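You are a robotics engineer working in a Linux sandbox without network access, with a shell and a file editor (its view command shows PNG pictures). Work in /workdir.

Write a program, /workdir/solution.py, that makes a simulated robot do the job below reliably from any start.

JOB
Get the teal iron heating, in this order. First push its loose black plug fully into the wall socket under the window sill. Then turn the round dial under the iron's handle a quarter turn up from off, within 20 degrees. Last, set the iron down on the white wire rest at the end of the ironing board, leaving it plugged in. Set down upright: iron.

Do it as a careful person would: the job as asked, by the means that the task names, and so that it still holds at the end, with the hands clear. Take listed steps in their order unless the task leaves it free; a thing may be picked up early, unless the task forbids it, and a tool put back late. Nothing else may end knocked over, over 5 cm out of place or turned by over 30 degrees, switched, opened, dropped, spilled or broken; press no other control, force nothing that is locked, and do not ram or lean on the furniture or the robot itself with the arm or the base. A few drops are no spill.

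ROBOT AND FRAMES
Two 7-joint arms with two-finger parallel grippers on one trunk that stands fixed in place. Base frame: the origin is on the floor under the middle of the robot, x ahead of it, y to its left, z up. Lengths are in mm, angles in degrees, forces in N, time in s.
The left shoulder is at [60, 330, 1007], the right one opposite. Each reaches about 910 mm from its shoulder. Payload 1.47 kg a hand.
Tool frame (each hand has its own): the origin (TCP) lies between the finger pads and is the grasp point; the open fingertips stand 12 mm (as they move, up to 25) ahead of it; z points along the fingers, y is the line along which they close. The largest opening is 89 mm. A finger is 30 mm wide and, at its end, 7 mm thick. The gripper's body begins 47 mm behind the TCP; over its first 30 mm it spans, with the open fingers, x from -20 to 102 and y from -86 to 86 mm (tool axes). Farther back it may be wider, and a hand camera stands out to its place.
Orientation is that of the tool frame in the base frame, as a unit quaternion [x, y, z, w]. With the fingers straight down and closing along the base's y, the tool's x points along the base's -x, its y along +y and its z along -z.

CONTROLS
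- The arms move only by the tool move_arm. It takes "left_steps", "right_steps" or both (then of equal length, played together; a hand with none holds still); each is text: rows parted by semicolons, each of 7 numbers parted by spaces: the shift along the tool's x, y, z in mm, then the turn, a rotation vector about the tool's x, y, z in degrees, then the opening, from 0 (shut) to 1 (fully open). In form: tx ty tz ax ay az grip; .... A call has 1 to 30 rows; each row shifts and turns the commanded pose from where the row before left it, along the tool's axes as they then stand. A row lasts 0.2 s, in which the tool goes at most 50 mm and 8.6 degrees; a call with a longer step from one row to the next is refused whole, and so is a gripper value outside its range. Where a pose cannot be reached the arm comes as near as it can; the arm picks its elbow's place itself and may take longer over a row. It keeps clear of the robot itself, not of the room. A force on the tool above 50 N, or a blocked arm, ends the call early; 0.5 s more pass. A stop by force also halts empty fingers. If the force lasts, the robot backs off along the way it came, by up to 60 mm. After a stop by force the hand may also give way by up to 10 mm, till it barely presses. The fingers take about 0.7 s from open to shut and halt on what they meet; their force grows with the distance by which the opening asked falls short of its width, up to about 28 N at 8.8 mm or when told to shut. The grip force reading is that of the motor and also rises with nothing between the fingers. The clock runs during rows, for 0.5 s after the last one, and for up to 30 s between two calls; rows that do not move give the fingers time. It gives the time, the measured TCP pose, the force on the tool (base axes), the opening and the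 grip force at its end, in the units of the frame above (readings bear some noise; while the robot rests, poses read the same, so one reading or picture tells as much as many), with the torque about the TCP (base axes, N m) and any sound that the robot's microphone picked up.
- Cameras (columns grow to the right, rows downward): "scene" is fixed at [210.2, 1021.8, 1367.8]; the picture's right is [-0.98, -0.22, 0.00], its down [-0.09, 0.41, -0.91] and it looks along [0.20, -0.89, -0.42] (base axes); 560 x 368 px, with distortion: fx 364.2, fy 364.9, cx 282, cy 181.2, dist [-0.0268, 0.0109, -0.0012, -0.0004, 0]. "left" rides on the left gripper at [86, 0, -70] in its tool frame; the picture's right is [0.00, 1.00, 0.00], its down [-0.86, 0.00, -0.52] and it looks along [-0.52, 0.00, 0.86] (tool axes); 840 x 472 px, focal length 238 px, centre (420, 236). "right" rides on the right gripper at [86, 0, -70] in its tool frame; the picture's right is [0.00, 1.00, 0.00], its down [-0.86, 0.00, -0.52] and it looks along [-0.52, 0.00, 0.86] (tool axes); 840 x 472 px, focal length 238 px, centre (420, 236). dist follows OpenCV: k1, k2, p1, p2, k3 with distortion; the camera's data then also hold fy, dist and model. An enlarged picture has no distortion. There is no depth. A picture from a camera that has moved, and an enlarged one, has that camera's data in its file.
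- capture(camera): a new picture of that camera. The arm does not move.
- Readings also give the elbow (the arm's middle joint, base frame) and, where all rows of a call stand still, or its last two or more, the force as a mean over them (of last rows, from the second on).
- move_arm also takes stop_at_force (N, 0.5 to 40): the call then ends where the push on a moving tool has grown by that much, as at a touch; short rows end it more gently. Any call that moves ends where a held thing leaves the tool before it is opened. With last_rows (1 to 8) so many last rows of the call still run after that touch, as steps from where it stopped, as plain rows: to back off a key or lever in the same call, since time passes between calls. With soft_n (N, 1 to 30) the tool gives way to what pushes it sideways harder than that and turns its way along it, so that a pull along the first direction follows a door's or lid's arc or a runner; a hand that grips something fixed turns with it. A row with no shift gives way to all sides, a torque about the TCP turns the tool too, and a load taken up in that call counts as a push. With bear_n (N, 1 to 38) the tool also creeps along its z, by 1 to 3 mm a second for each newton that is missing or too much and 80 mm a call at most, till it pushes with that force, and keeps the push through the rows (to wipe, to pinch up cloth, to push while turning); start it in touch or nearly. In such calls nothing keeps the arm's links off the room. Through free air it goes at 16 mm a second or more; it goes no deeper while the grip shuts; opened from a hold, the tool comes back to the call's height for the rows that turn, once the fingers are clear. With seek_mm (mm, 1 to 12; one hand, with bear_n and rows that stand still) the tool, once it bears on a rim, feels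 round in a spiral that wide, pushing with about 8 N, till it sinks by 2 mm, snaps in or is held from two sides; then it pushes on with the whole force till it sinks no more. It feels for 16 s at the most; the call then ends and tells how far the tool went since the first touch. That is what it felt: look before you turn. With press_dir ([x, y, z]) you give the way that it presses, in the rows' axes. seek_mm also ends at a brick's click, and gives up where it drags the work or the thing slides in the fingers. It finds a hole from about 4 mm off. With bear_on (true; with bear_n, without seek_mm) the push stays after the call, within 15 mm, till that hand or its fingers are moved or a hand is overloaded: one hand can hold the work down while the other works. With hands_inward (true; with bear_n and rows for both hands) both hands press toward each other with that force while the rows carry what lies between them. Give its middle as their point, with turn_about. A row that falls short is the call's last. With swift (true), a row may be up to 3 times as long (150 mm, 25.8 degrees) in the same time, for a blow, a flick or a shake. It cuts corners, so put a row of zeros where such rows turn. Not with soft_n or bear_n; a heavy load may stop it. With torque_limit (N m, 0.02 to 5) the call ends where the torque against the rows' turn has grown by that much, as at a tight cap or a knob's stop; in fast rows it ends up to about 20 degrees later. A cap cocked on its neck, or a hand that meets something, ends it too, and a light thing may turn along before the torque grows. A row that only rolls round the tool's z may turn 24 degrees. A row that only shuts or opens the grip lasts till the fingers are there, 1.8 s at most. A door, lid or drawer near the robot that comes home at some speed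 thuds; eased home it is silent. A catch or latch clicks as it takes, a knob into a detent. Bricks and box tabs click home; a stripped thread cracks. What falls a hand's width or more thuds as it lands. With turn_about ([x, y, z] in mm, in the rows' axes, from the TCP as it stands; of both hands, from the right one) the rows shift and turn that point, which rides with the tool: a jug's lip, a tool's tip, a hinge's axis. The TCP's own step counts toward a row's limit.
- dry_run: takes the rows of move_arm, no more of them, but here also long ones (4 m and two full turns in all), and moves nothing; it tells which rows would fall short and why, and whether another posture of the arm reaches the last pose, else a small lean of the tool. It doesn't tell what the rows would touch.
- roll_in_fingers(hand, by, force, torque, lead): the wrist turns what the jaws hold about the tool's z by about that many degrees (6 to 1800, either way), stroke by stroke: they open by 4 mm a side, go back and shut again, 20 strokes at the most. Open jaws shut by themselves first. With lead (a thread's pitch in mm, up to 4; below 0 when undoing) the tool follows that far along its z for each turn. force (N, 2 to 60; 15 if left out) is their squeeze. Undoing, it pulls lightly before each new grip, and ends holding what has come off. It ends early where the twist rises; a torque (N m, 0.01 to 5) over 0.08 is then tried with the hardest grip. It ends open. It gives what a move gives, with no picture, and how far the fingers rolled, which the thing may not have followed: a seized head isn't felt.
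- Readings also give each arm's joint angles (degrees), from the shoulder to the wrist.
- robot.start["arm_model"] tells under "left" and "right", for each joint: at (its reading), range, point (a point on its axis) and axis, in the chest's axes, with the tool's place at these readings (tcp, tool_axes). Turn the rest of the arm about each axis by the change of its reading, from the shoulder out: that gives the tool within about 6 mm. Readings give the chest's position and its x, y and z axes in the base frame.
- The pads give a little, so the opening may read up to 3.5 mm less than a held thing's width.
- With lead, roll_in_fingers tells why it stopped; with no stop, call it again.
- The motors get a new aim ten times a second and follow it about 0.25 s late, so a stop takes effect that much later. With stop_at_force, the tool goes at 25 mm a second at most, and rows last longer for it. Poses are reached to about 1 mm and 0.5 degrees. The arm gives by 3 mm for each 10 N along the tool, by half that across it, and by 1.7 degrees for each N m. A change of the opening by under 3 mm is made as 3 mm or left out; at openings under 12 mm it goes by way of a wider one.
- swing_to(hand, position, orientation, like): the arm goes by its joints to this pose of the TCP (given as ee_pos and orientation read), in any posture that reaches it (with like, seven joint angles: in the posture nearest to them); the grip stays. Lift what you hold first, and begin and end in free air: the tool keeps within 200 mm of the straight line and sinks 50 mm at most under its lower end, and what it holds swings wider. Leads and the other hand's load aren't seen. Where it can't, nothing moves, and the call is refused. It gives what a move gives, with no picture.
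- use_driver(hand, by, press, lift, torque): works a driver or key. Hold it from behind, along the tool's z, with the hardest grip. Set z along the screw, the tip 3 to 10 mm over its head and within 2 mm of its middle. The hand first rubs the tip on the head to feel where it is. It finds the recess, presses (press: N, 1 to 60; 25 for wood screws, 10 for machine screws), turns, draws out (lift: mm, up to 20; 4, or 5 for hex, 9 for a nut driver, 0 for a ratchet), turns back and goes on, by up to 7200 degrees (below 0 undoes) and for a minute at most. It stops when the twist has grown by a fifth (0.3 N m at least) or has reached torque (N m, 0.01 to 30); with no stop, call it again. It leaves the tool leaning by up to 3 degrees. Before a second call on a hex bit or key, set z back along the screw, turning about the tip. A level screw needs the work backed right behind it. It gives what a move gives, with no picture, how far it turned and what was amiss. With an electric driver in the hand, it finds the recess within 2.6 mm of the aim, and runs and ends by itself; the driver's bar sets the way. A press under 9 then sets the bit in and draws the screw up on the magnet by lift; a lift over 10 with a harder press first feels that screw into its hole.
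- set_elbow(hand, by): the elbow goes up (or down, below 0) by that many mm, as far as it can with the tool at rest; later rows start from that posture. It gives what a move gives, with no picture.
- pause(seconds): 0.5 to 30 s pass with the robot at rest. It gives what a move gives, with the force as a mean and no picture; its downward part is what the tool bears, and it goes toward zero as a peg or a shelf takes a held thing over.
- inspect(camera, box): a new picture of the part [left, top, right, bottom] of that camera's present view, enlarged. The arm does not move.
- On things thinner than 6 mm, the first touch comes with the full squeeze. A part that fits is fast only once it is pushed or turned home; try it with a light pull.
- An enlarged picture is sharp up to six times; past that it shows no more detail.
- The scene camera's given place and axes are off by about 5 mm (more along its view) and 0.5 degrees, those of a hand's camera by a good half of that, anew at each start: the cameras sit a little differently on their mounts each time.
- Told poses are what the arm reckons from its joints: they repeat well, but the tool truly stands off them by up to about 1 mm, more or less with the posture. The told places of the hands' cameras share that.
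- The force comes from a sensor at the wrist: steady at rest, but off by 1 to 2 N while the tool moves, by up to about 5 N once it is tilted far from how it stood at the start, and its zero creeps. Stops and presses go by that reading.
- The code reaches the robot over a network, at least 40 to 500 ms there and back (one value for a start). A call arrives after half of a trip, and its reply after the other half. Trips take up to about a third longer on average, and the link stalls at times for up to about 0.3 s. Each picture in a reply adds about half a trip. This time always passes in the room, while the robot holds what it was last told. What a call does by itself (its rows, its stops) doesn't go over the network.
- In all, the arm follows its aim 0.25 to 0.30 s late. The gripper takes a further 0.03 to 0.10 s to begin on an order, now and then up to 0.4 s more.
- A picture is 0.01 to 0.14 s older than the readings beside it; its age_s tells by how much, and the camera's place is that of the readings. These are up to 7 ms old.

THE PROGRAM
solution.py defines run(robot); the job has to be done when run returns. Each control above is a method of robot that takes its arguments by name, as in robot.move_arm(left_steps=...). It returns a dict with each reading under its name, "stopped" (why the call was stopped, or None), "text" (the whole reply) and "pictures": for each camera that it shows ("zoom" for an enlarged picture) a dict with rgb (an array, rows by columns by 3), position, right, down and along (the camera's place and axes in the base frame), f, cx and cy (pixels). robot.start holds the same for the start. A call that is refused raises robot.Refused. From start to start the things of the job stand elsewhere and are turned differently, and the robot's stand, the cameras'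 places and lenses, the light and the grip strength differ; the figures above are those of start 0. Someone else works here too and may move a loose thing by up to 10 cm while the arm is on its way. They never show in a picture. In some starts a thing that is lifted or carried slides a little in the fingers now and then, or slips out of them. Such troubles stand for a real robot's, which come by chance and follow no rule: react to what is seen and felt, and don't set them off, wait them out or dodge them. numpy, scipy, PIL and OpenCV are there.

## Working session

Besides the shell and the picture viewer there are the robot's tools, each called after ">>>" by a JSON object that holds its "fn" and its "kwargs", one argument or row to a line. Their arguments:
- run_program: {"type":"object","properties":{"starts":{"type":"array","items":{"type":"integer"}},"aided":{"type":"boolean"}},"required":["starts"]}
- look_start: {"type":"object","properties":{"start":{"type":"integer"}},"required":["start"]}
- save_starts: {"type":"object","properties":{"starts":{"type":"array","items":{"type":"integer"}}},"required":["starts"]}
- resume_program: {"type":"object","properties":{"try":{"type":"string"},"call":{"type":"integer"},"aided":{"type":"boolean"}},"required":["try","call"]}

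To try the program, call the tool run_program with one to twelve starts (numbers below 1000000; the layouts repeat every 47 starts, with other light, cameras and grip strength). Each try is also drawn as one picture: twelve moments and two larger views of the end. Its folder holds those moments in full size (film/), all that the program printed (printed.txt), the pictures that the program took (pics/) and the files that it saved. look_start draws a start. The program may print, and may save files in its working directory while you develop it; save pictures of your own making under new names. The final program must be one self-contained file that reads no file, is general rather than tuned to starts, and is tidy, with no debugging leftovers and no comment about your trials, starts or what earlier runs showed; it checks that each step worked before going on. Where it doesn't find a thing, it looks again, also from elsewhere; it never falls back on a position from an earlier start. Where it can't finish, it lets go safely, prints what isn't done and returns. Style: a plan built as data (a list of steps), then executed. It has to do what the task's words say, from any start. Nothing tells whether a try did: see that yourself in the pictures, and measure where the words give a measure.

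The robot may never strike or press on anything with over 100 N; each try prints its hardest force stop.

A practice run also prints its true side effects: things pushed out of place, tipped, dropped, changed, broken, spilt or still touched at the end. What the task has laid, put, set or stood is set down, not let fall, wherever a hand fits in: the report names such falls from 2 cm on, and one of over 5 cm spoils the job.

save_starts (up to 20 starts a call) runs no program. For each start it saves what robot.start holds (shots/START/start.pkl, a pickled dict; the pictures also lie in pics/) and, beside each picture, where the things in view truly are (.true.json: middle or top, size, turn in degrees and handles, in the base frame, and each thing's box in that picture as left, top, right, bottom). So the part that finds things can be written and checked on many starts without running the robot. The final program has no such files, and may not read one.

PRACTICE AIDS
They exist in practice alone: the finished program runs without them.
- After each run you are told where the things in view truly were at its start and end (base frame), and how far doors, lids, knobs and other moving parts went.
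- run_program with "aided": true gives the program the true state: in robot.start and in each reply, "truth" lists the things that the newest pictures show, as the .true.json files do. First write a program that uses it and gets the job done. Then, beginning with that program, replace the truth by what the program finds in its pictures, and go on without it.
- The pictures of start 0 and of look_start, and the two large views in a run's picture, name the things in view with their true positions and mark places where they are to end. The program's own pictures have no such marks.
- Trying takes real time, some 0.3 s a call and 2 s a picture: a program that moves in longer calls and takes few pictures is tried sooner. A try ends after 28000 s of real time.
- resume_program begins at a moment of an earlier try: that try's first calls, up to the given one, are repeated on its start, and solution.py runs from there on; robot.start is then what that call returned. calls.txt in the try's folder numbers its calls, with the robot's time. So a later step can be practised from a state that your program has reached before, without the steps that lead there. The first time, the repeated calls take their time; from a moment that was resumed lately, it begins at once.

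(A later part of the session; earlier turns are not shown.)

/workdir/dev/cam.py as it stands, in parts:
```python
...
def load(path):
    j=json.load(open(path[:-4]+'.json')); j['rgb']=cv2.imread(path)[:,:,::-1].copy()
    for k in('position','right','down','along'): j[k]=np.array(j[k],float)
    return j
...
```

```bash
cd /workdir; cat dev/src/10_geom.py dev/src/20_view.py dev/src/30_gripper.py
```

```text
"""Plug the iron in, turn its dial a quarter turn and set it on the wire rest.

Lengths are in mm and angles in degrees, unless a name says otherwise. A pose is a
Pose(place, axes) in the base frame; the columns of `axes` are its x, y and z.
"""
import itertools
from collections import namedtuple

import cv2
import numpy as np
from scipy import ndimage
from scipy.spatial.transform import Rotation

X, Y, Z = np.eye(3)


class Trouble(Exception):
    """A step did not work."""


# ---------------------------------------------------------------- geometry

class Pose(namedtuple("Pose", "place axes")):
    def __matmul__(self, other):
        return Pose(self.of(other.place), self.axes @ other.axes)

    def of(self, points):
        """Points of this frame, given in the outer frame."""
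        return np.asarray(points, float) @ self.axes.T + self.place

    def local(self, points):
        """Points of the outer frame, given in this frame."""
        return (np.asarray(points, float) - self.place) @ self.axes

    def inverse(self):
        return Pose(-self.place @ self.axes, self.axes.T)

    def shifted(self, by):
        return Pose(self.place + by, self.axes)

    def ahead(self, by):
        return self.shifted(by * self.axes[:, 2])

    def turned(self, rotation, about):
        return Pose(about + rotation @ (self.place - about), rotation @ self.axes)

    def gap(self, other):
        """Distance and angle to another pose."""
        return norm(other.place - self.place), norm(turn_vector(self.axes.T @ other.axes))


def norm(v):
    return np.linalg.norm(v, axis=-1)


def unit(v):
    v = np.asarray(v, float)
    return v / np.maximum(norm(v), 1e-12)[..., None]


def turn(vector):
    return Rotation.from_rotvec(np.array(vector, float), degrees=True).as_matrix()


def turn_vector(rotation):
    return Rotation.from_matrix(rotation).as_rotvec(degrees=True)


def axes_along(z, x_near):
    z = unit(z)
    x = unit(x_near - np.dot(x_near, z) * z)
    return np.column_stack([x, np.cross(z, x), z])


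def heading(v):
    return np.degrees(np.arctan2(v[1], v[0]))


def wrap(angle):
    return (angle + 180) % 360 - 180


def grid(*ranges):
    return np.array(list(itertools.product(*ranges)), float)


def circle(radius, z=0.0, count=24):
    a = np.arange(count) * 2 * np.pi / count
    return np.column_stack([radius * np.cos(a), radius * np.sin(a), np.full(count, float(z))])


# ---------------------------------------------------------------- pictures

class View:
    """A picture with the pose of its camera (x right, y down, z ahead)."""

    def __init__(self, picture, correction=None):
        self.rgb = np.asarray(picture["rgb"], np.float32)
        axes = np.column_stack([picture[k] for k in ("right", "down", "along")])
        self.pose = Pose(np.array(picture["position"], float), Rotation.from_matrix(axes).as_matrix())
        if correction is not None:
            self.pose = self.pose @ correction
        self.f = picture["f"]
        self.centre = np.array([picture["cx"], picture["cy"]]) - 0.5
        self.grey = self.rgb.mean(axis=2)
        self.smooth = cv2.GaussianBlur(self.rgb, (0, 0), 0.9)
        self.open = np.pad(np.ones(np.array(self.grey.shape) - 6, np.float32), 3)

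    @property
    def eye(self):
        return self.pose.place

    def project(self, points):
        q = self.pose.local(points)
        return q[..., :2] / np.maximum(q[..., 2:], 1e-3) * self.f + self.centre

    def rays(self, pixels):
        q = (np.asarray(pixels, float) - self.centre) / self.f
        return unit(np.concatenate([q, np.ones_like(q[..., :1])], -1) @ self.pose.axes.T)

    def on_plane(self, pixels, point, normal=Z):
        d = self.rays(pixels)
        return self.eye + d * ((point - self.eye) @ normal / (d @ normal))[..., None]

    def shows(self, points):
        """Whether the points lie within the picture, and not behind the camera's own hand."""
        return self.sample(self.open, points) > 0.99

    def hide(self, corners):
        """Mark what lies behind a convex thing as hidden."""
        hull = cv2.convexHull(np.clip(self.project(corners), -1e4, 1e4).round().astype(np.int32))
        cv2.fillConvexPoly(self.open, hull, 0.0)

    def sample(self, image, points):
        """Values of `image`, which is laid out as this picture, where the points show."""
        uv = np.clip(self.project(points), -1e4, 1e4)
        count = uv.size // 2
        padded = np.resize(uv.reshape(-1, 2).astype(np.float32), (count // 1024 + 1, 1024, 2))
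        values = cv2.remap(image, padded, None, cv2.INTER_LINEAR, borderMode=cv2.BORDER_REPLICATE)
        return values.reshape(-1, *image.shape[2:])[:count].reshape(uv.shape[:-1] + image.shape[2:])

    def pixels_per_mm(self, point):
        return self.f / self.pose.local(point)[2]


def meeting_point(eyes, directions):
    """The point nearest to all rays, and its largest distance from them."""
    across = np.eye(3) - np.einsum("ni,nj->nij", directions, directions)
    point = np.linalg.solve(across.sum(0), np.einsum("nij,nj->i", across, eyes))
    return point, norm(np.einsum("nij,nj->ni", across, point - np.array(eyes))).max()


class Part:
    """A convex piece of a model: all within `radius` of the hull of `corners`.

    `tone` is +1 for a piece darker than what lies behind it, -1 for a lighter one and
    0 where it may be either. Pieces of the same or a higher `layer` hide its outline.
    """

    def __init__(self, corners, radius, tone=0, spacing=2.0, layer=0):
        self.corners = np.asarray(corners, float)
        self.radius, self.tone, self.spacing, self.layer = radius, tone, spacing, layer

    def sides(self, eye):
        """Start, end and outward normal of each straight side of the outline seen from `eye`."""
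        d = self.corners - eye
        q = d @ axes_along(d.mean(0), np.array([0.48, 0.6, 0.64]))
        order = cv2.convexHull((1000 * q[:, :2] / q[:, 2:]).astype(np.float32), returnPoints=False)[:, 0]
        following = np.roll(order, -1)
        return self.corners[order], self.corners[following], unit(np.cross(d[following], d[order]))

    def outline(self, eye):
        start, end, normal = self.sides(eye)
        length = norm(np.cross(end - start, unit(start - eye)))
        ends = np.cumsum(length)
        at = np.arange(self.spacing / 2, ends[-1], self.spacing)
        side = np.searchsorted(ends, at)
        share = 1 - (ends[side] - at) / length[side]
        points = start[side] + share[:, None] * (end - start)[side] + self.radius * normal[side]
        return points, normal[side]

    def covers(self, eye, points, margin=0.7):
        """Whether the points show within this piece's outline, or within `margin` of it."""
        start, end, normal = self.sides(eye)
        seen, first = unit(points - eye), unit(start - eye)
        side, off = unit(end - eye) - first, seen[:, None] - first
        share = np.clip((off * side).sum(2) / np.maximum((side * side).sum(1), 1e-12), 0, 1)
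        distance = norm(off - share[..., None] * side) * norm(start + share[..., None] * (end - start) - eye)
        return ((seen @ normal.T).max(1) < 0) | (distance.min(1) < self.radius + margin)


def tracer(parts):
    """A function that gives points, normals, tones and part numbers of a model's outline."""
    def trace(view, pose):
        eye, pieces = pose.local(view.eye), []
        for number, part in enumerate(parts):
            points, normals = part.outline(eye)
            keep = np.ones(len(points), bool)
            for other in parts:
                if other is not part and other.layer >= part.layer:
                    keep &= ~other.covers(eye, points)
            pieces.append((points[keep], normals[keep], np.full(keep.sum(), part.tone), np.full(keep.sum(), number)))
        columns = [np.concatenate(column) for column in zip(*pieces)]
        keep = view.shows(pose.of(columns[0]))
        return [column[keep] for column in columns]
    return trace


def edge_search(view, points, normals, tones, reach):
    """For each outline point: how far out along its normal an edge lies, and how clear it is (0..1)."""
    pixel = 1 / view.pixels_per_mm(points.mean(0))
    step = max(pixel / 2, reach / 12)
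    span = max(2, round(max(1.5 * pixel, 0.35) / step))
    count = int(np.ceil(reach / step))
    offsets = np.arange(-count - span, count + span + 1) * step
    along = 2 * pixel * np.cross(normals, unit(points - view.eye))[:, None]
    places = points[:, None] + offsets[:, None] * normals[:, None]
    profile = view.sample(view.smooth, np.array([places - along, places, places + along])).mean(0) + 30

    def edge_strength(levels):
        rise = levels[:, 2 * span:] - levels[:, :-2 * span]
        light = rise.mean(2)
        tint = norm(rise - light[..., None])
        return np.where(tones[:, None] == 0, abs(light), light * tones[:, None]) + 1.5 * tint

    contrast, slope = edge_strength(np.log(profile)), edge_strength(profile)
    offsets = offsets[span:-span]
    rows = np.arange(len(points))
    best = (contrast * np.exp(-0.7 * (offsets / reach) ** 2)).argmax(1)
    for _ in range(4):
        centre = np.clip(best, 1, len(offsets) - 2)
        near = slope[rows[:, None], centre[:, None] + [-1, 0, 1]]
        best = centre + near.argmax(1) - 1
    bend = np.minimum(near[:, 0] - 2 * near[:, 1] + near[:, 2], -1e-6)
    shift = offsets[centre] + step * np.clip((near[:, 0] - near[:, 2]) / (2 * bend), -1, 1)
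    clear = np.clip(contrast[rows, centre], 0, None) ** 2
    return shift, clear / (clear + 0.13 ** 2)


Fit = namedtuple("Fit", "pose marks parts")


def fit_outline(views, trace, pose, reaches, spread=(20, 20, 20, 30, 30, 30), prior=None, play=0.01):
    """Move a model until its outline lies on the pictures' edges.

    `trace(view, pose)` gives the outline in the model's frame. `spread` tells how far the
    pose may be off `prior` (three shifts and three turns, in the model's axes), and `play`
    how far each camera may stand off its told place. The marks tell for each outline point
    how well it ends on an edge (0..1).
    """
    prior = prior or pose
    stiffness = 1 / np.r_[spread, np.full(3 * len(views), play)] ** 2
    slack = np.zeros((len(views), 3))
    for reach in reaches:
        found = []
        for k, view in enumerate(views):
            seen = pose.shifted(pose.axes @ slack[k])
            points, normals, tones, parts = trace(view, seen)
            if len(points):
                slopes = np.hstack([normals, np.radians(np.cross(points, normals)),
                                    np.kron(np.eye(len(views))[k], normals)])
                found.append((slopes, parts, *edge_search(view, seen.of(points), normals @ pose.axes.T, tones, reach)))
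        if not found:
            return Fit(pose, np.zeros(1), np.zeros(1))
        slopes, parts, shifts, clear = map(np.concatenate, zip(*found))
        back = pose.inverse() @ prior
        pull = stiffness * np.r_[back.place, turn_vector(back.axes), -slack.ravel()]
        move, scale = np.zeros(len(stiffness)), reach / 3
        for _ in range(4):
            weighted = slopes.T * clear / (1 + ((shifts - slopes @ move) / scale) ** 2) / max(scale, 0.7) ** 2
            move = np.linalg.solve(weighted @ slopes + np.diag(stiffness), weighted @ shifts + pull)
        pose = pose @ Pose(move[:3], turn(move[3:6]))
        slack += move[6:].reshape(-1, 3)
    return Fit(pose, clear * np.exp(-((shifts - slopes @ move) / (reach / 2)) ** 2), parts)


# ---------------------------------------------------------------- the gripper

FULL_OPENING = 88.9
CAMERA = Pose(np.array([86.0, 0, -70]), axes_along([-0.517, 0, 0.856], Y))


def fingertip(opening):
    """How far the fingertips stand ahead of the TCP."""
    return np.sqrt(55 ** 2 - (opening / 2 - 9) ** 2) - 29.7


def finger_edges(opening):
    """Tracer for the edges of the fingers that the hand's own camera sees against the room."""
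    tip, y = fingertip(opening), opening / 2
    lines = np.array([[[-11, y, tip - 1.2], [11, y, tip - 1.2]],
                      [[-15, y, tip - 26], [-15, y, tip - 5]],
                      [[16, y + 6.5, tip - 13], [16, y + 6.5, tip - 4]],
                      [[14.7, y + 2.8, tip - 1.5], [14.7, y + 5.8, tip - 1.5]]])
    outward = np.array([[0, -1, 1], [-1, -1, 0], [1, 1, 0], [1, 0, 1]])
    share = np.linspace(0, 1, 10)[:, None, None]
    points = (lines[:, 0] + share * (lines[:, 1] - lines[:, 0])).reshape(-1, 3)
    points, along, outward = (np.vstack([v, v * [1, -1, 1]]) for v in (
        points, np.tile(lines[:, 1] - lines[:, 0], (10, 1)), np.tile(outward, (10, 1))))

    def trace(view, pose):
        normals = unit(np.cross(along, points - pose.local(view.eye)))
        normals *= np.sign((normals * outward).sum(1))[:, None]
        return points, normals, np.ones(len(points)), np.zeros(len(points))
    return trace


def camera_correction(view, opening):
    """How the camera truly sits on its hand, judged by where it shows the fingers; and how sure."""
    told = view.pose @ CAMERA.inverse()
    trace = finger_edges(opening)
    fits = [fit_outline([view], trace, told.shifted(told.axes @ nudge), (5, 3, 2, 1.2, 1, 1),
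                        (3, 3, 3, 0.3, 0.3, 0.3), told) for nudge in (0 * X, 3 * X, -3 * X, 3 * Y, -3 * Y)]
    best = max(fits, key=lambda fit: fit.marks.mean())
    return CAMERA.inverse() @ best.pose.inverse() @ view.pose, best.marks.mean()


def hand_view(picture, correction, opening):
    """A hand camera's picture, with the camera's true place and the hand itself masked."""
    view = View(picture, correction)
    tool = view.pose @ (CAMERA @ correction).inverse()
    tip, y = fingertip(opening), opening / 2
    for side in (-1, 1):
        view.hide(tool.of(grid([-17, 17], [y - 1, y + 8], [tip - 45, tip + 1]) * [1, side, 1]))
        view.hide(tool.of(grid([-10, 10], [y, y + 13], [tip - 45, tip - 8]) * [1, side, 1]))
        view.hide(tool.of(np.vstack([grid([-20, 20], [y + 2, y + 38], [tip - 62, tip - 38]),
                                     grid([-20, 20], [10, 65], [-75])]) * [1, side, 1]))
    view.hide(tool.of(grid([-24, 24], [-60, 60], [-90, -46])))
    return view
```

```bash
cd /workdir; cat dev/src/40_find.py; cat dev/t_start.py; cat dev/base.py; cat dev/draw.py dev/cam.py dev/tab.py dev/mont.py
```

```text
# ---------------------------------------------------------------- finding the things

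def mirrored(points):
    return np.vstack([points, np.array(points) * [1, -1, 1]])


def largest_patch(mask):
    count, labels, stats, centres = cv2.connectedComponentsWithStats(mask.astype(np.uint8))
    if count < 2:
        return 0, None
    best = 1 + stats[1:, cv2.CC_STAT_AREA].argmax()
    return stats[best, cv2.CC_STAT_AREA], centres[best]


def hue(view, first, second):
    """How much stronger one colour channel is than another, against the picture's usual cast."""
    ratio = np.log((view.smooth[..., first] + 8) / (view.smooth[..., second] + 8))
    return ratio - np.median(ratio[view.grey > np.percentile(view.grey, 60)])


# The iron's frame: origin under its middle, x from the nose to the heel, z up.
DIAL = np.array([15.0, 0, 74])
DIAL_RADIUS, DIAL_HEIGHT, HANDLE_RADIUS = 20.8, 8.0, 15.0
HANDLE = np.array([[-68.5, 0, 69], [-58, 0, 109], [-42, 0, 123], [79.5, 0, 132], [114.5, 0, 115], [122, 0, 76]])
SOLE = mirrored([[-131, 1, 1], [-110, 14, 1], [-70, 28, 1], [-20, 42, 1], [40, 50, 1], [100, 54, 1], [140, 55, 1]])
IRON_BACK = mirrored([[-119, 2, 48], [-60, 12.5, 70], [15, 22, 74], [137, 40, 70]])
IRON_PARTS = [Part(np.vstack([SOLE, SOLE + 23 * Z, IRON_BACK]), 1, spacing=6),
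              Part(DIAL + np.vstack([circle(DIAL_RADIUS - 2, z) for z in (1.6, DIAL_HEIGHT - 2.4)]), 2, layer=1),
              *(Part(HANDLE[k:k + 2], radius, spacing=5, layer=2) for k, radius in enumerate((18, 18, 15.2, 16, 16)))]
trace_iron = tracer(IRON_PARTS)
STANDING = (20, 20, 20, 0.01, 0.01, 20)


def teal(view):
    return (hue(view, 1, 0) > 0.22) & (hue(view, 1, 2) > -0.06) & (view.open > 0)


def find_iron(views, level=None):
    """The pose of the iron on its sole, or None. One view will do where the sole's `level` is known."""
    masks = [teal(view) for view in views]
    patches = [(view, largest_patch(cv2.dilate(mask.astype(np.uint8), np.ones((9, 9)))))
               for view, mask in zip(views, masks)]
    patches = [(view, centre) for view, (area, centre) in patches if area > 800]
    if len(patches) < (2 if level is None else 1):
        return None
    if level is None:
        middle = meeting_point([v.eye for v, _ in patches], [v.rays(c) for v, c in patches])[0] - 35 * Z
    else:
        middle = np.mean([v.on_plane(c, (level + 35) * Z) for v, c in patches], 0) - 35 * Z

    def overlap(pose):
        """How well the body covers the teal pixels, and the handle leaves them free."""
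        total = 0
        for view, mask in zip(views, masks):
            drawn = np.zeros(mask.shape, np.uint8)
            cv2.fillConvexPoly(drawn, cv2.convexHull(view.project(pose.of(IRON_PARTS[0].corners)).astype(np.int32)), 1)
            width = int(2 * HANDLE_RADIUS * view.pixels_per_mm(pose.of(HANDLE[2])))
            cv2.polylines(drawn, [view.project(pose.of(HANDLE)).astype(np.int32)], False, 0, int(np.clip(width, 1, 200)))
            drawn = (drawn > 0) & (view.open > 0)
            total += np.count_nonzero(drawn & mask) / max(np.count_nonzero(drawn | mask), 1)
        return total / len(views)

    guesses = [Pose(middle, turn(yaw * Z)) @ Pose(-30 * X, np.eye(3)) for yaw in range(0, 360, 12)]
    spread = STANDING if level is None else (20, 20, 1, *STANDING[3:])
    fits = [fit_outline(views, trace_iron, guess, (20, 14, 10, 7, 5, 3, 2.5), spread)
            for guess in sorted(guesses, key=overlap)[-5:]]
    best = max(fits, key=lambda fit: overlap(fit.pose) + fit.marks.mean())
    return best.pose if overlap(best.pose) > 0.45 and best.marks.mean() > 0.25 else None


# The board's frame: origin in the middle of its top, x towards the wall, y towards the rest.
BOARD_HALF_WIDTH, BOARD_END = 190.0, 496.0
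BOARD_RIM = np.array([[s * x, y, 0.0] for s in (-1, 1) for x, y in (
    (12, -612), (40, -596), (155, -328), (174, -272), (180, -225), (180, 462), (173, 479), (156, 486))])
BOARD_PART = Part(np.vstack([BOARD_RIM - 10 * Z, BOARD_RIM - 22 * Z]), 10, spacing=12)


def find_board(views, iron):
    """The pose of the board that the iron stands on, or None."""
    level = iron.place[2]
    offsets = grid(np.arange(-170, 171, 5), np.arange(-400, 561, 5), [0])
    rim, outward = BOARD_PART.outline(5000 * Z)
    guesses = []
    for yaw in (-8, -4, 0, 4, 8):
        axes, evidence = turn(yaw * Z), 0
        places = (iron.place + offsets)[:, None] + (rim[::5] @ axes.T) * [1, 1, 0] - 5 * Z
        for view in views:
            inner, outer = (view.sample(view.smooth, places + side * outward[::5] @ axes.T) + 30 for side in (-8, 8))
            evidence = evidence + (np.minimum(norm(np.log(inner / outer)), 0.4) * view.shows(places)).sum(1)
        guesses.append(Pose(np.r_[iron.place[:2] + offsets[evidence.argmax(), :2], level], axes))
    fits = [fit_outline(views, tracer([BOARD_PART]), guess, (20, 14, 10, 6, 4, 3), (30, 30, 3, 0.01, 0.01, 10))
            for guess in guesses]
    best = max(fits, key=lambda fit: fit.marks.sum())
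    return best.pose if best.marks.mean() > 0.3 else None


def board_margin(points):
    """How far points of the board's frame lie inside its rim, seen from above."""
    start, _, normal = BOARD_PART.sides(1e6 * Z)
    return BOARD_PART.radius - (points[..., :2] @ normal[:, :2].T - (start * normal)[:, :2].sum(1)).max(-1)


def board_spots(board, height, inset, step):
    spots = grid(np.arange(-220, 221, step), np.arange(-640, 521, step), [height])
    return board.of(spots[board_margin(spots) > inset])


def find_reel(views, board):
    """The foot of the warm-coloured thread reel on the board, or None."""
    spots = board_spots(board, 25, 20, 4)
    marks = np.array([np.where(view.shows(spots), view.sample(cv2.blur(hue(view, 0, 2), (9, 9)), spots), np.nan)
                      for view in views])
    warmth = np.nan_to_num(np.fmin.reduce(marks))
    if warmth.max() < 0.3:
        return None
    near = (warmth > 0.7 * warmth.max()) & (norm(spots - spots[warmth.argmax()]) < 30)
    return spots[near].mean(0) - 25 * Z


# The plug's frame: origin in the middle of its body, x along the row of pins, the cord
# leaving along -y and the pins along -z.
PLUG_HALF, PLUG_ROUNDING = np.array([17.6, 19.55, 11.6]), 5.1
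PLUG_WIDTH, PLUG_FRONT, PIN_LENGTH, PIN_SPACING = 36.0, 12.0, 19.0, 19.0
PLUG_PARTS = [Part(grid([-1, 1], [-1, 1], [-1, 1]) * (PLUG_HALF - PLUG_ROUNDING), PLUG_ROUNDING, 1, 2.5),
              Part([[0, -20, 2], [0, -33, 2]], 5, 1),
              *(Part([[x, 0, -PLUG_FRONT], [x, 0, 2.2 - PLUG_FRONT - PIN_LENGTH]], 2.2)
                for x in (-PIN_SPACING / 2, PIN_SPACING / 2))]
trace_plug, trace_plug_body = tracer(PLUG_PARTS), tracer(PLUG_PARTS[:1])


def dark_lumps(views, spots):
    """For each spot: how much it looks like a dark thing of the plug's size."""
    marks = []
    for view in views:
        shade = np.log(view.smooth.mean(2) + 20)
        across = axes_along(spots.mean(0) - view.eye, np.array([0.8, 0.6, 0])).T
        inner = view.sample(shade, spots[:, None] + np.vstack([circle(13, count=10), circle(6, count=5)]) @ across)
        outer = view.sample(shade, spots[:, None] + circle(33, count=16) @ across)
        inner, outer = np.sort(inner)[:, 4:12].mean(1), np.sort(outer)[:, 3:9].mean(1)
        marks.append(np.where(view.shows(spots), outer - inner, np.nan))
    return np.nan_to_num(np.fmax(marks, 0).sum(0) / np.maximum(np.isfinite(marks).sum(0), 1.5))


def plug_places(views, board, others):
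    """Places on the board where the plug may lie, the likeliest first."""
    spots = board_spots(board, 25, -25, 4)
    spots = spots[others(spots) > 12]
    marks, places = dark_lumps(views, spots), []
    while marks.max() > 0.12 and len(places) < 3:
        places.append(spots[marks.argmax()])
        marks[norm(spots - places[-1]) < 50] = 0
    return places


def plug_bottom(pose):
    return min(pose.of(part.corners)[:, 2].min() - part.radius for part in PLUG_PARTS)


def plug_guesses(views, near):
    """Poses of the plug's body, within some 15 mm of `near`, whose outlines suit the views best."""
    spots = near + grid(*[np.arange(-21, 22, 3)] * 3)
    marks = dark_lumps(views, spots)
    middle = spots[marks > 0.93 * marks.max()].mean(0)
    turns = Rotation.random(1500, random_state=1).as_matrix()
    sides = turns.transpose(0, 2, 1)
    half, shifts = PLUG_HALF - PLUG_ROUNDING, grid(*[np.arange(-6, 7, 3)] * 3)
    evidence = np.zeros((len(turns), len(shifts)), np.float32)
    for view in views:
        across = axes_along(middle - view.eye, np.array([0.8, 0.6, 0]))
        flat = middle + grid(np.arange(-48, 48), np.arange(-48, 48), [0]).reshape(96, 96, 3) @ across.T
        blurred = cv2.GaussianBlur(view.rgb, (0, 0), 0.5 * view.pixels_per_mm(middle))
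        shade = np.log(view.sample(blurred, flat).mean(2) + 25)
        slope = np.stack([ndimage.gaussian_filter(shade, 1.3, order) for order in ((1, 0), (0, 1))], -1)
        size = norm(slope)[..., None]
        slope *= (view.shows(flat)[..., None] / (size + 0.05)).astype(np.float32)
        ways = circle(1, count=32)[:, :2]
        facing = np.clip(slope @ ways.T, 0, None) ** 2
        normals = unit(np.cross(sides, across[:, 2]))
        centres = np.einsum("nab,b,nbi->nai", np.sign(np.round(normals @ turns, 6)), half, sides) + PLUG_ROUNDING * normals
        length = half * norm(np.cross(sides, across[:, 2])) + 2
        moved = np.round(shifts @ across[:, :2]).astype(int) @ [96 * 32, 32]
        for side, share in itertools.product((-1, 1), (-0.8, 0, 0.8)):
            pixel = np.round((side * centres + share * half[:, None] * sides) @ across[:, :2]).astype(int) + 48
            index = pixel @ [96 * 32, 32] + (side * normals @ across[:, :2] @ ways.T).argmax(-1)
            evidence += np.einsum("na,nas->ns", length / length.sum(1, keepdims=True),
                                  facing.ravel()[index[..., None] + moved])
    guesses = []
    for k in np.argsort(-evidence.max(1))[:150]:
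        if all(abs(np.diag(turns[k].T @ other.axes)).min() < 0.95 for other in guesses):
            guesses.append(Pose(middle + shifts[evidence[k].argmax()], turns[k]))
    return guesses[:10]


def plug_merit(views, fit, level):
    """How well a fit of the whole plug explains the pictures of it lying at `level`."""
    merit = fit.marks[fit.parts == 0].mean() if (fit.parts == 0).any() else 0
    merit += 0.006 * (fit.marks[fit.parts == 1] - 0.3).sum() / len(views)
    merit += 0.003 * (fit.marks[fit.parts > 1] - 0.25).sum() / len(views)
    pins = fit.pose.of(grid([-PIN_SPACING / 2, PIN_SPACING / 2], [0], np.arange(-28, -14, 2)))
    boot = fit.pose.of(grid([-3, 0, 3], [-24, -28, -32], [2]))
    for view in views:
        shade = np.log(view.smooth.mean(2) + 20)
        body = np.median(view.sample(shade, fit.pose.of(grid([-10, 0, 10], [-12, 0, 12], [-5, 5]))))
        merit -= 0.3 * np.clip(view.sample(shade, boot) - body - 0.4, 0, 0.6).mean() / len(views)
        if fit.pose.local(view.eye)[2] < -PLUG_FRONT:
            merit += 0.1 * (np.clip(view.sample(shade, pins) - body, 0, 0.6).mean() - 0.3) / len(views)
    return merit - 0.02 * min(max(abs(plug_bottom(fit.pose) - level) - 2.5, 0), 8)


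def fit_plug(views, near, level):
    """The pose of the plug that lies about `near`, and the merit of that pose."""
    bodies = [fit_outline(views, trace_plug_body, guess, (5, 4, 3, 2, 1.5, 1.2), play=0.5)
              for guess in plug_guesses(views, near)]
    bodies.sort(key=lambda fit: -fit.marks.mean())
    distinct = []
    for fit in bodies:
        if all(abs(np.diag(fit.pose.axes.T @ other.axes)).min() < 0.99 for other in distinct):
            distinct.append(fit.pose)
    fits = [fit_outline(views, trace_plug, Pose(body.place, body.axes @ turn(flip)), (1.5, 1.2), play=0.5)
            for body in distinct[:3] for flip in (0 * X, 180 * X, 180 * Y, 180 * Z)]
    merits = [plug_merit(views, fit, level) for fit in fits]
    return fits[np.argmax(merits)].pose, max(merits)


import sys,pickle,time; sys.path.insert(0,'dev')
from sol import *; from mont import mont; from draw import draw; from tab import truth
ims=[]
for s in range(20):
    S=pickle.load(open(f'shots/{s}/start.pkl','rb')); T=truth(s); t0=time.time()
    vs=[hand_view(S['pictures'][h],camera_correction(View(S['pictures'][h]),88.7)[0],88.8) for h in('left','right')]
    iron=find_iron(vs); t1=time.time()
    if iron is None: print(s,'no iron'); continue
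    board=find_board(vs,iron); t2=time.time()
    B=np.array(T['socket']['centre'])-[509,80,21]
    reel=find_reel(vs,board)
    pl=plug_places(vs,board,lambda p:norm(iron.local(p)/[150,65,1e9])*50-40)
    print(s,'iron',(iron.place-T['iron']['centre']+76*Z).round(1),round(wrap(heading(iron.axes[:,0])-T['iron']['yaw']),1),'board',(board.place-B).round(1),round(heading(board.axes[:,0]),1),'reel',(reel-B-[-100,300,0]).round() if reel is not None else None,'plug',[(p-T['iron plug']['centre']).round()[:2].tolist() for p in pl],round(t1-t0,1),round(t2-t1,1))
    if s in(0,6): ims+=[draw(v,tracer([BOARD_PART]),board,im=(draw(v,trace_iron,iron,col=(0,0,255))*(.5+.5*v.open[...,None])).astype(np.uint8)) for v in vs]
cv2.imwrite('dev/v/a.png',mont(ims,2))
import numpy as np, cv2, pickle
from scipy.spatial.transform import Rotation as Rot

def unit(v):
    v=np.asarray(v,float); return v/np.linalg.norm(v)
def frame(z,xhint):
    z=unit(z); x=unit(np.asarray(xhint,float)-np.dot(xhint,z)*z); return np.column_stack([x,np.cross(z,x),z])
CAM_P=np.array([86.,0,-70]); CAM_A=np.array([-0.517,0,0.856])
class Bot:
    def __init__(s,robot):
        s.r=robot; s.last=dict(robot.start); s.grip={'left':1.,'right':1.}; s.n=0
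    def upd(s,r):
        s.last.update(r); return r
    def pose(s,h):
        return np.array(s.last[h+'_ee_pos'],float),Rot.from_quat(s.last[h+'_orientation']).as_matrix()
    def rows(s,h,ways,step=45,turn=8):
        p,R=s.pose(h); out=[]
        for q,Q in ways:
            rv=Rot.from_matrix(R.T@Q).as_rotvec()
            n=max(1,int(np.ceil(max(np.linalg.norm(q-p)/step,np.degrees(np.linalg.norm(rv))/turn))))
            d=(q-p)/n
            for k in range(n):
                out.append([*(R.T@d),*np.degrees(rv/n),s.grip[h]])
                R=R@Rot.from_rotvec(rv/n).as_matrix()
            p=q
        return out
    def txt(s,rows): return '; '.join(' '.join('%.3f'%v for v in r) for r in rows)
    def go(s,h,*ways,step=45,turn=8,**kw):
        rows=s.rows(h,[(np.array(q,float),Q) for q,Q in ways],step,turn)
        for k in range(0,len(rows),30):
            r=s.upd(s.r.move_arm(**{h+'_steps':s.txt(rows[k:k+30])},**kw))
            if r['stopped']: print('stopped',r['stopped']); break
        p,R=s.pose(h)
        print('go',h,np.round(p,1),'err %.1f %.1f'%(np.linalg.norm(p-ways[-1][0]),np.degrees(Rot.from_matrix(R.T@ways[-1][1]).magnitude())),s.last[h+'_joint angles'],s.last[h+'_ft_force'])
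        return r
    def setgrip(s,h,g):
        s.grip[h]=g
        return s.upd(s.r.move_arm(**{h+'_steps':s.txt([[0]*6+[g]])}))
    def cam(s,h):
        p,R=s.pose(h); c=s.r.start['pictures'][h]
        return p+R@CAM_P, R@np.column_stack([[0,1,0],[-0.856,0,-0.517],CAM_A]),c['f'],c['cx'],c['cy']
    def zoom(s,h,P,half):
        o,C,f,cx,cy=s.cam(h); q=C.T@(np.array(P)-o); u=cx+f*q[0]/q[2]; v=cy+f*q[1]/q[2]; w=f*half/q[2]
        box=[int(max(0,u-w)),int(max(0,v-w)),int(min(840,u+w)),int(min(472,v+w))]
        r=s.upd(s.r.inspect(camera=h,box=box)); z=r['pictures']['zoom']
        print('zoom',box,z['rgb'].shape,z['f'],z['cx'],z['cy'])
        return z
def look_pose(target,direction,dist,xhint):
    """tool pose whose camera looks along direction at target"""
    a=unit(direction); up=unit(np.asarray(xhint,float)-np.dot(xhint,a)*a)
    C=np.column_stack([np.cross(-up,a),-up,a])
    R=C@np.column_stack([[0,1,0],[-0.856,0,-0.517],CAM_A]).T
    u,_,vt=np.linalg.svd(R); R=u@vt
    return np.array(target)-dist*a-R@CAM_P,R
def things(r):
    t=r['truth']
    t=t['things'] if isinstance(t,dict) else t
    return {x['name']:x for x in t}
import cv2,numpy as np
def draw(view,trace,pose,sc=1,col=(0,255,0),im=None,gam=1):
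    if im is None: im=np.ascontiguousarray(cv2.resize(((view.rgb[:,:,::-1]/255)**gam*255).astype(np.uint8),None,fx=sc,fy=sc,interpolation=cv2.INTER_CUBIC))
    P,N=trace(view,pose)[:2]
    for p,n in zip(P,N):
        a=(view.project(pose.of(p))+.5)*sc-.5
        cv2.circle(im,(int(a[0]*8),int(a[1]*8)),8,col,-1,cv2.LINE_AA,3)
    return im
import json,cv2,numpy as np
def load(path):
    j=json.load(open(path[:-4]+'.json')); j['rgb']=cv2.imread(path)[:,:,::-1].copy()
    for k in('position','right','down','along'): j[k]=np.array(j[k],float)
    return j
def ray(p,u,v):
    d=p['along']+p['right']*(u-p['cx'])/p['f']+p['down']*(v-p['cy'])/p['f']; return d/np.linalg.norm(d)
def proj(p,P):
    q=(np.asarray(P,float)-p['position'])@np.column_stack([p['right'],p['down'],p['along']])
    return q[...,:2]/q[...,2:]*p['f']+[p['cx'],p['cy']]
def tri(obs):
    A=np.zeros((3,3));b=np.zeros(3)
    for p,u,v in obs:
        d=ray(p,u,v);M=np.eye(3)-np.outer(d,d);A+=M;b+=M@p['position']
    X=np.linalg.solve(A,b); return X,[np.round(proj(p,X)-[u,v],1) for p,u,v in obs]
def hit(p,u,v,ax,val):
    d=ray(p,u,v); return p['position']+d*(val-p['position'][ax])/d[ax]
def crop(p,x0,y0,x1,y1,s,gam=1):
    im=cv2.resize(p['rgb'][y0:y1,x0:x1,::-1],None,fx=s,fy=s,interpolation=cv2.INTER_CUBIC)
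    im=((im/255.)**gam*255).astype(np.uint8)
    st=10 if s>=4 else 20 if s>=2 else 50
    for x in range((x0//st+1)*st,x1,st):
        X=int((x-x0+.5)*s); cv2.line(im,(X,0),(X,6),(0,255,255)); cv2.putText(im,str(x),(X-10,17),0,0.35,(0,255,255))
    for y in range((y0//st+1)*st,y1,st):
        Y=int((y-y0+.5)*s); cv2.line(im,(0,Y),(6,Y),(0,255,255)); cv2.putText(im,str(y),(8,Y+4),0,0.35,(0,255,255))
    return im
import json,glob,sys,pickle
def truth(s):
    T={}
    for c in ('scene','right','left'):
        for t in json.load(open(f'/workdir/shots/{s}/pics/000_{c}.true.json'))['things']:
            T.setdefault(t['name'],t)
    return T
if __name__=='__main__':
  for s in sorted(int(p.split('/')[-1]) for p in glob.glob('/workdir/shots/*')):
    T=truth(s)
    p=T['iron plug'];i=T['iron'];k=T['socket'];r=T.get('ironing board iron rest',{'top':0,'yaw':0});d=T.get('iron heat dial',{});b=T.get('ironing board',{'centre':0,'foot_top_z':[0,0]})
    S=pickle.load(open(f'/workdir/shots/{s}/start.pkl','rb'))
    print(s,'plug',p['centre'],p['size'],p['yaw'],p['tilt'],p['foot_top_z'],'|iron',i['centre'],i['yaw'],i['size'],'|dial',d.get('centre'),'|sock',k['centre'],k['yaw'],'|rest',r['top'],r['yaw'],'|b',b['centre'],b['foot_top_z'][1], T.get('red thread reel',{}).get('centre'), len(T))
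import sys, cv2, numpy as np
def mont(ims, cols, labels=None):
    h=max(i.shape[0] for i in ims); w=max(i.shape[1] for i in ims)
    rows=(len(ims)+cols-1)//cols
    M=np.zeros((rows*h,cols*w,3),np.uint8)
    for k,i in enumerate(ims):
        i=i.copy()
        if i.ndim==2: i=cv2.cvtColor(i,cv2.COLOR_GRAY2BGR)
        if labels: cv2.putText(i,str(labels[k]),(4,18),0,0.6,(0,255,255),2)
        M[k//cols*h:k//cols*h+i.shape[0],k%cols*w:k%cols*w+i.shape[1]]=i
    return M
if __name__=='__main__':
    out=sys.argv[1]; cols=int(sys.argv[2]); sc=float(sys.argv[3])
    fs=sys.argv[4:]
    cv2.imwrite(out,mont([cv2.resize(cv2.imread(f),None,fx=sc,fy=sc,interpolation=cv2.INTER_AREA if sc<1 else cv2.INTER_CUBIC) for f in fs],cols,[f[-28:] for f in fs]))
```

```bash
cd /workdir; cat solution.py | head -80; ls runs/004_start0 runs/004_start0/pics runs/005_start6; cat shots/0/pics/000_scene.true.json | python3 -c "
import json,sys
j=json.load(sys.stdin)
for t in j['things']: print(t)
print([k for k in j])"
```

```text
import numpy as np, cv2, pickle
from scipy.spatial.transform import Rotation as Rot

def unit(v):
    v=np.asarray(v,float); return v/np.linalg.norm(v)
def frame(z,xhint):
    z=unit(z); x=unit(np.asarray(xhint,float)-np.dot(xhint,z)*z); return np.column_stack([x,np.cross(z,x),z])
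CAM_P=np.array([86.,0,-70]); CAM_A=np.array([-0.517,0,0.856])
class Bot:
    def __init__(s,robot):
        s.r=robot; s.last=dict(robot.start); s.grip={'left':1.,'right':1.}; s.n=0
    def upd(s,r):
        s.last.update(r); return r
    def pose(s,h):
        return np.array(s.last[h+'_ee_pos'],float),Rot.from_quat(s.last[h+'_orientation']).as_matrix()
    def rows(s,h,ways,step=45,turn=8):
        p,R=s.pose(h); out=[]
        for q,Q in ways:
            rv=Rot.from_matrix(R.T@Q).as_rotvec()
            n=max(1,int(np.ceil(max(np.linalg.norm(q-p)/step,np.degrees(np.linalg.norm(rv))/turn))))
            d=(q-p)/n
            for k in range(n):
                out.append([*(R.T@d),*np.degrees(rv/n),s.grip[h]])
                R=R@Rot.from_rotvec(rv/n).as_matrix()
            p=q
        return out
    def txt(s,rows): return '; '.join(' '.join('%.3f'%v for v in r) for r in rows)
    def go(s,h,*ways,step=45,turn=8,**kw):
        rows=s.rows(h,[(np.array(q,float),Q) for q,Q in ways],step,turn)
        for k in range(0,len(rows),30):
            r=s.upd(s.r.move_arm(**{h+'_steps':s.txt(rows[k:k+30])},**kw))
            if r['stopped']: print('stopped',r['stopped']); break
        p,R=s.pose(h)
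        print('go',h,np.round(p,1),'err %.1f %.1f'%(np.linalg.norm(p-ways[-1][0]),np.degrees(Rot.from_matrix(R.T@ways[-1][1]).magnitude())),s.last[h+'_joint angles'],s.last[h+'_ft_force'])
        return r
    def setgrip(s,h,g):
        s.grip[h]=g
        return s.upd(s.r.move_arm(**{h+'_steps':s.txt([[0]*6+[g]])}))
    def cam(s,h):
        p,R=s.pose(h); c=s.r.start['pictures'][h]
        return p+R@CAM_P, R@np.column_stack([[0,1,0],[-0.856,0,-0.517],CAM_A]),c['f'],c['cx'],c['cy']
    def zoom(s,h,P,half):
        o,C,f,cx,cy=s.cam(h); q=C.T@(np.array(P)-o); u=cx+f*q[0]/q[2]; v=cy+f*q[1]/q[2]; w=f*half/q[2]
        box=[int(max(0,u-w)),int(max(0,v-w)),int(min(840,u+w)),int(min(472,v+w))]
        r=s.upd(s.r.inspect(camera=h,box=box)); z=r['pictures']['zoom']
        print('zoom',box,z['rgb'].shape,z['f'],z['cx'],z['cy'])
        return z
def look_pose(target,direction,dist,xhint):
    """tool pose whose camera looks along direction at target"""
    a=unit(direction); up=unit(np.asarray(xhint,float)-np.dot(xhint,a)*a)
    C=np.column_stack([np.cross(-up,a),-up,a])
    R=C@np.column_stack([[0,1,0],[-0.856,0,-0.517],CAM_A]).T
    u,_,vt=np.linalg.svd(R); R=u@vt
    return np.array(target)-dist*a-R@CAM_P,R
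def things(r):
    t=r['truth']
    t=t['things'] if isinstance(t,dict) else t
    return {x['name']:x for x in t}
import json
def run(robot):
    b=Bot(robot)
    T=things(robot.start)
    S=np.array(T['socket']['centre'])
    h='left'
    D=frame([0,0,-1],[-1,0,0])
    b.go('right',([300,-420,1250],D))
    b.go(h,([280,150,1020],D))
    for g in (1,0.5,0):
        b.setgrip(h,g); print(b.last['left_grip_width'])
        w=b.last['left_grip_width']
        b.zoom(h,b.pose(h)[0]+D@[0,w/2,5],25)
        b.zoom(h,b.pose(h)[0]+D@[0,0,5],45)
    b.setgrip(h,1)
    p,R=b.pose(h)
    def dry(ways):
        rows=b.rows(h,ways,400,90); r=robot.dry_run(left_steps=b.txt(rows)); print({k:v for k,v in r.items() if k!='truth'})
    dry([(np.array([500,100,1000.]),D)])
    dry([(np.array([500,100,1000.]),D),(np.array([800,100,1000.]),D)])
    dry([(np.array([500,100,1000.]),frame([0,0,-1],[0,1,0])),(np.array([500,100,1000.]),frame([0,0,-1],[1,0,0]))])
    dry([(np.array([500,100,1000.]),frame([0,0,-1],[0,-1,0])),(np.array([500,100,1000.]),frame([0,0,-1],[1,0,0]))])
runs/004_start0:
calls.txt
film
film.png
pics
printed.txt
solution.py
views.pkl

runs/004_start0/pics:
000_left.json
000_left.png
000_right.json
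000_right.png
000_scene.json
000_scene.png
003_zoom.json
003_zoom.png
006_zoom.json
006_zoom.png
008_zoom.json
008_zoom.png
010_zoom.json
010_zoom.png

runs/005_start6:
calls.txt
film
film.png
pics
printed.txt
solution.py
{'name': 'iron plug', 'centre': [529.0, 107.0, 899.0], 'size': [36.0, 40.0, 43.0], 'yaw': 109.0, 'tilt': 83, 'foot_top_z': [877.0, 922.0], 'box': [240, 186, 255, 205]}
{'name': 'socket', 'centre': [859.0, 50.0, 900.0], 'size': [84.0, 84.0, 22.0], 'yaw': -90.0, 'tilt': 90, 'foot_top_z': [858.0, 942.0], 'box': [151, 160, 167, 194]}
{'name': 'iron heat dial', 'centre': [390.0, -84.0, 958.0], 'handles': [[390.0, -84.0, 959.0]], 'moves': 'turns', 'axis': [0.0, 0.0, -1.0], 'pivot': [390.0, -84.0, 953.0], 'now': 0.0, 'shut_open': [0.0, 270.0], 'box': [299, 154, 308, 160]}
{'name': 'iron', 'centre': [396.0, -98.0, 955.0], 'size': [280.0, 115.0, 151.0], 'yaw': 112.0, 'tilt': 0, 'foot_top_z': [879.0, 1031.0], 'handles': [[392.0, -89.0, 1008.0]], 'box': [290, 132, 332, 194]}
{'name': 'ironing board iron rest', 'top': [350.0, 529.0, 860.0], 'size': [100.0, 240.0], 'yaw': -90.0}
{'name': 'red thread reel', 'centre': [250.0, 270.0, 899.0], 'size': [30.0, 30.0, 40.0], 'yaw': 180.0, 'tilt': 0, 'foot_top_z': [879.0, 919.0], 'box': [331, 225, 345, 246]}
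{'name': 'ironing board', 'centre': [350.0, -30.0, 439.0], 'size': [1251.0, 380.0, 881.0], 'yaw': -90.0, 'tilt': 0, 'foot_top_z': [-2.0, 879.0], 'handles': [[164.0, -30.0, 864.0]], 'box': [188, 133, 375, 372]}
['time_s', 'things']
```

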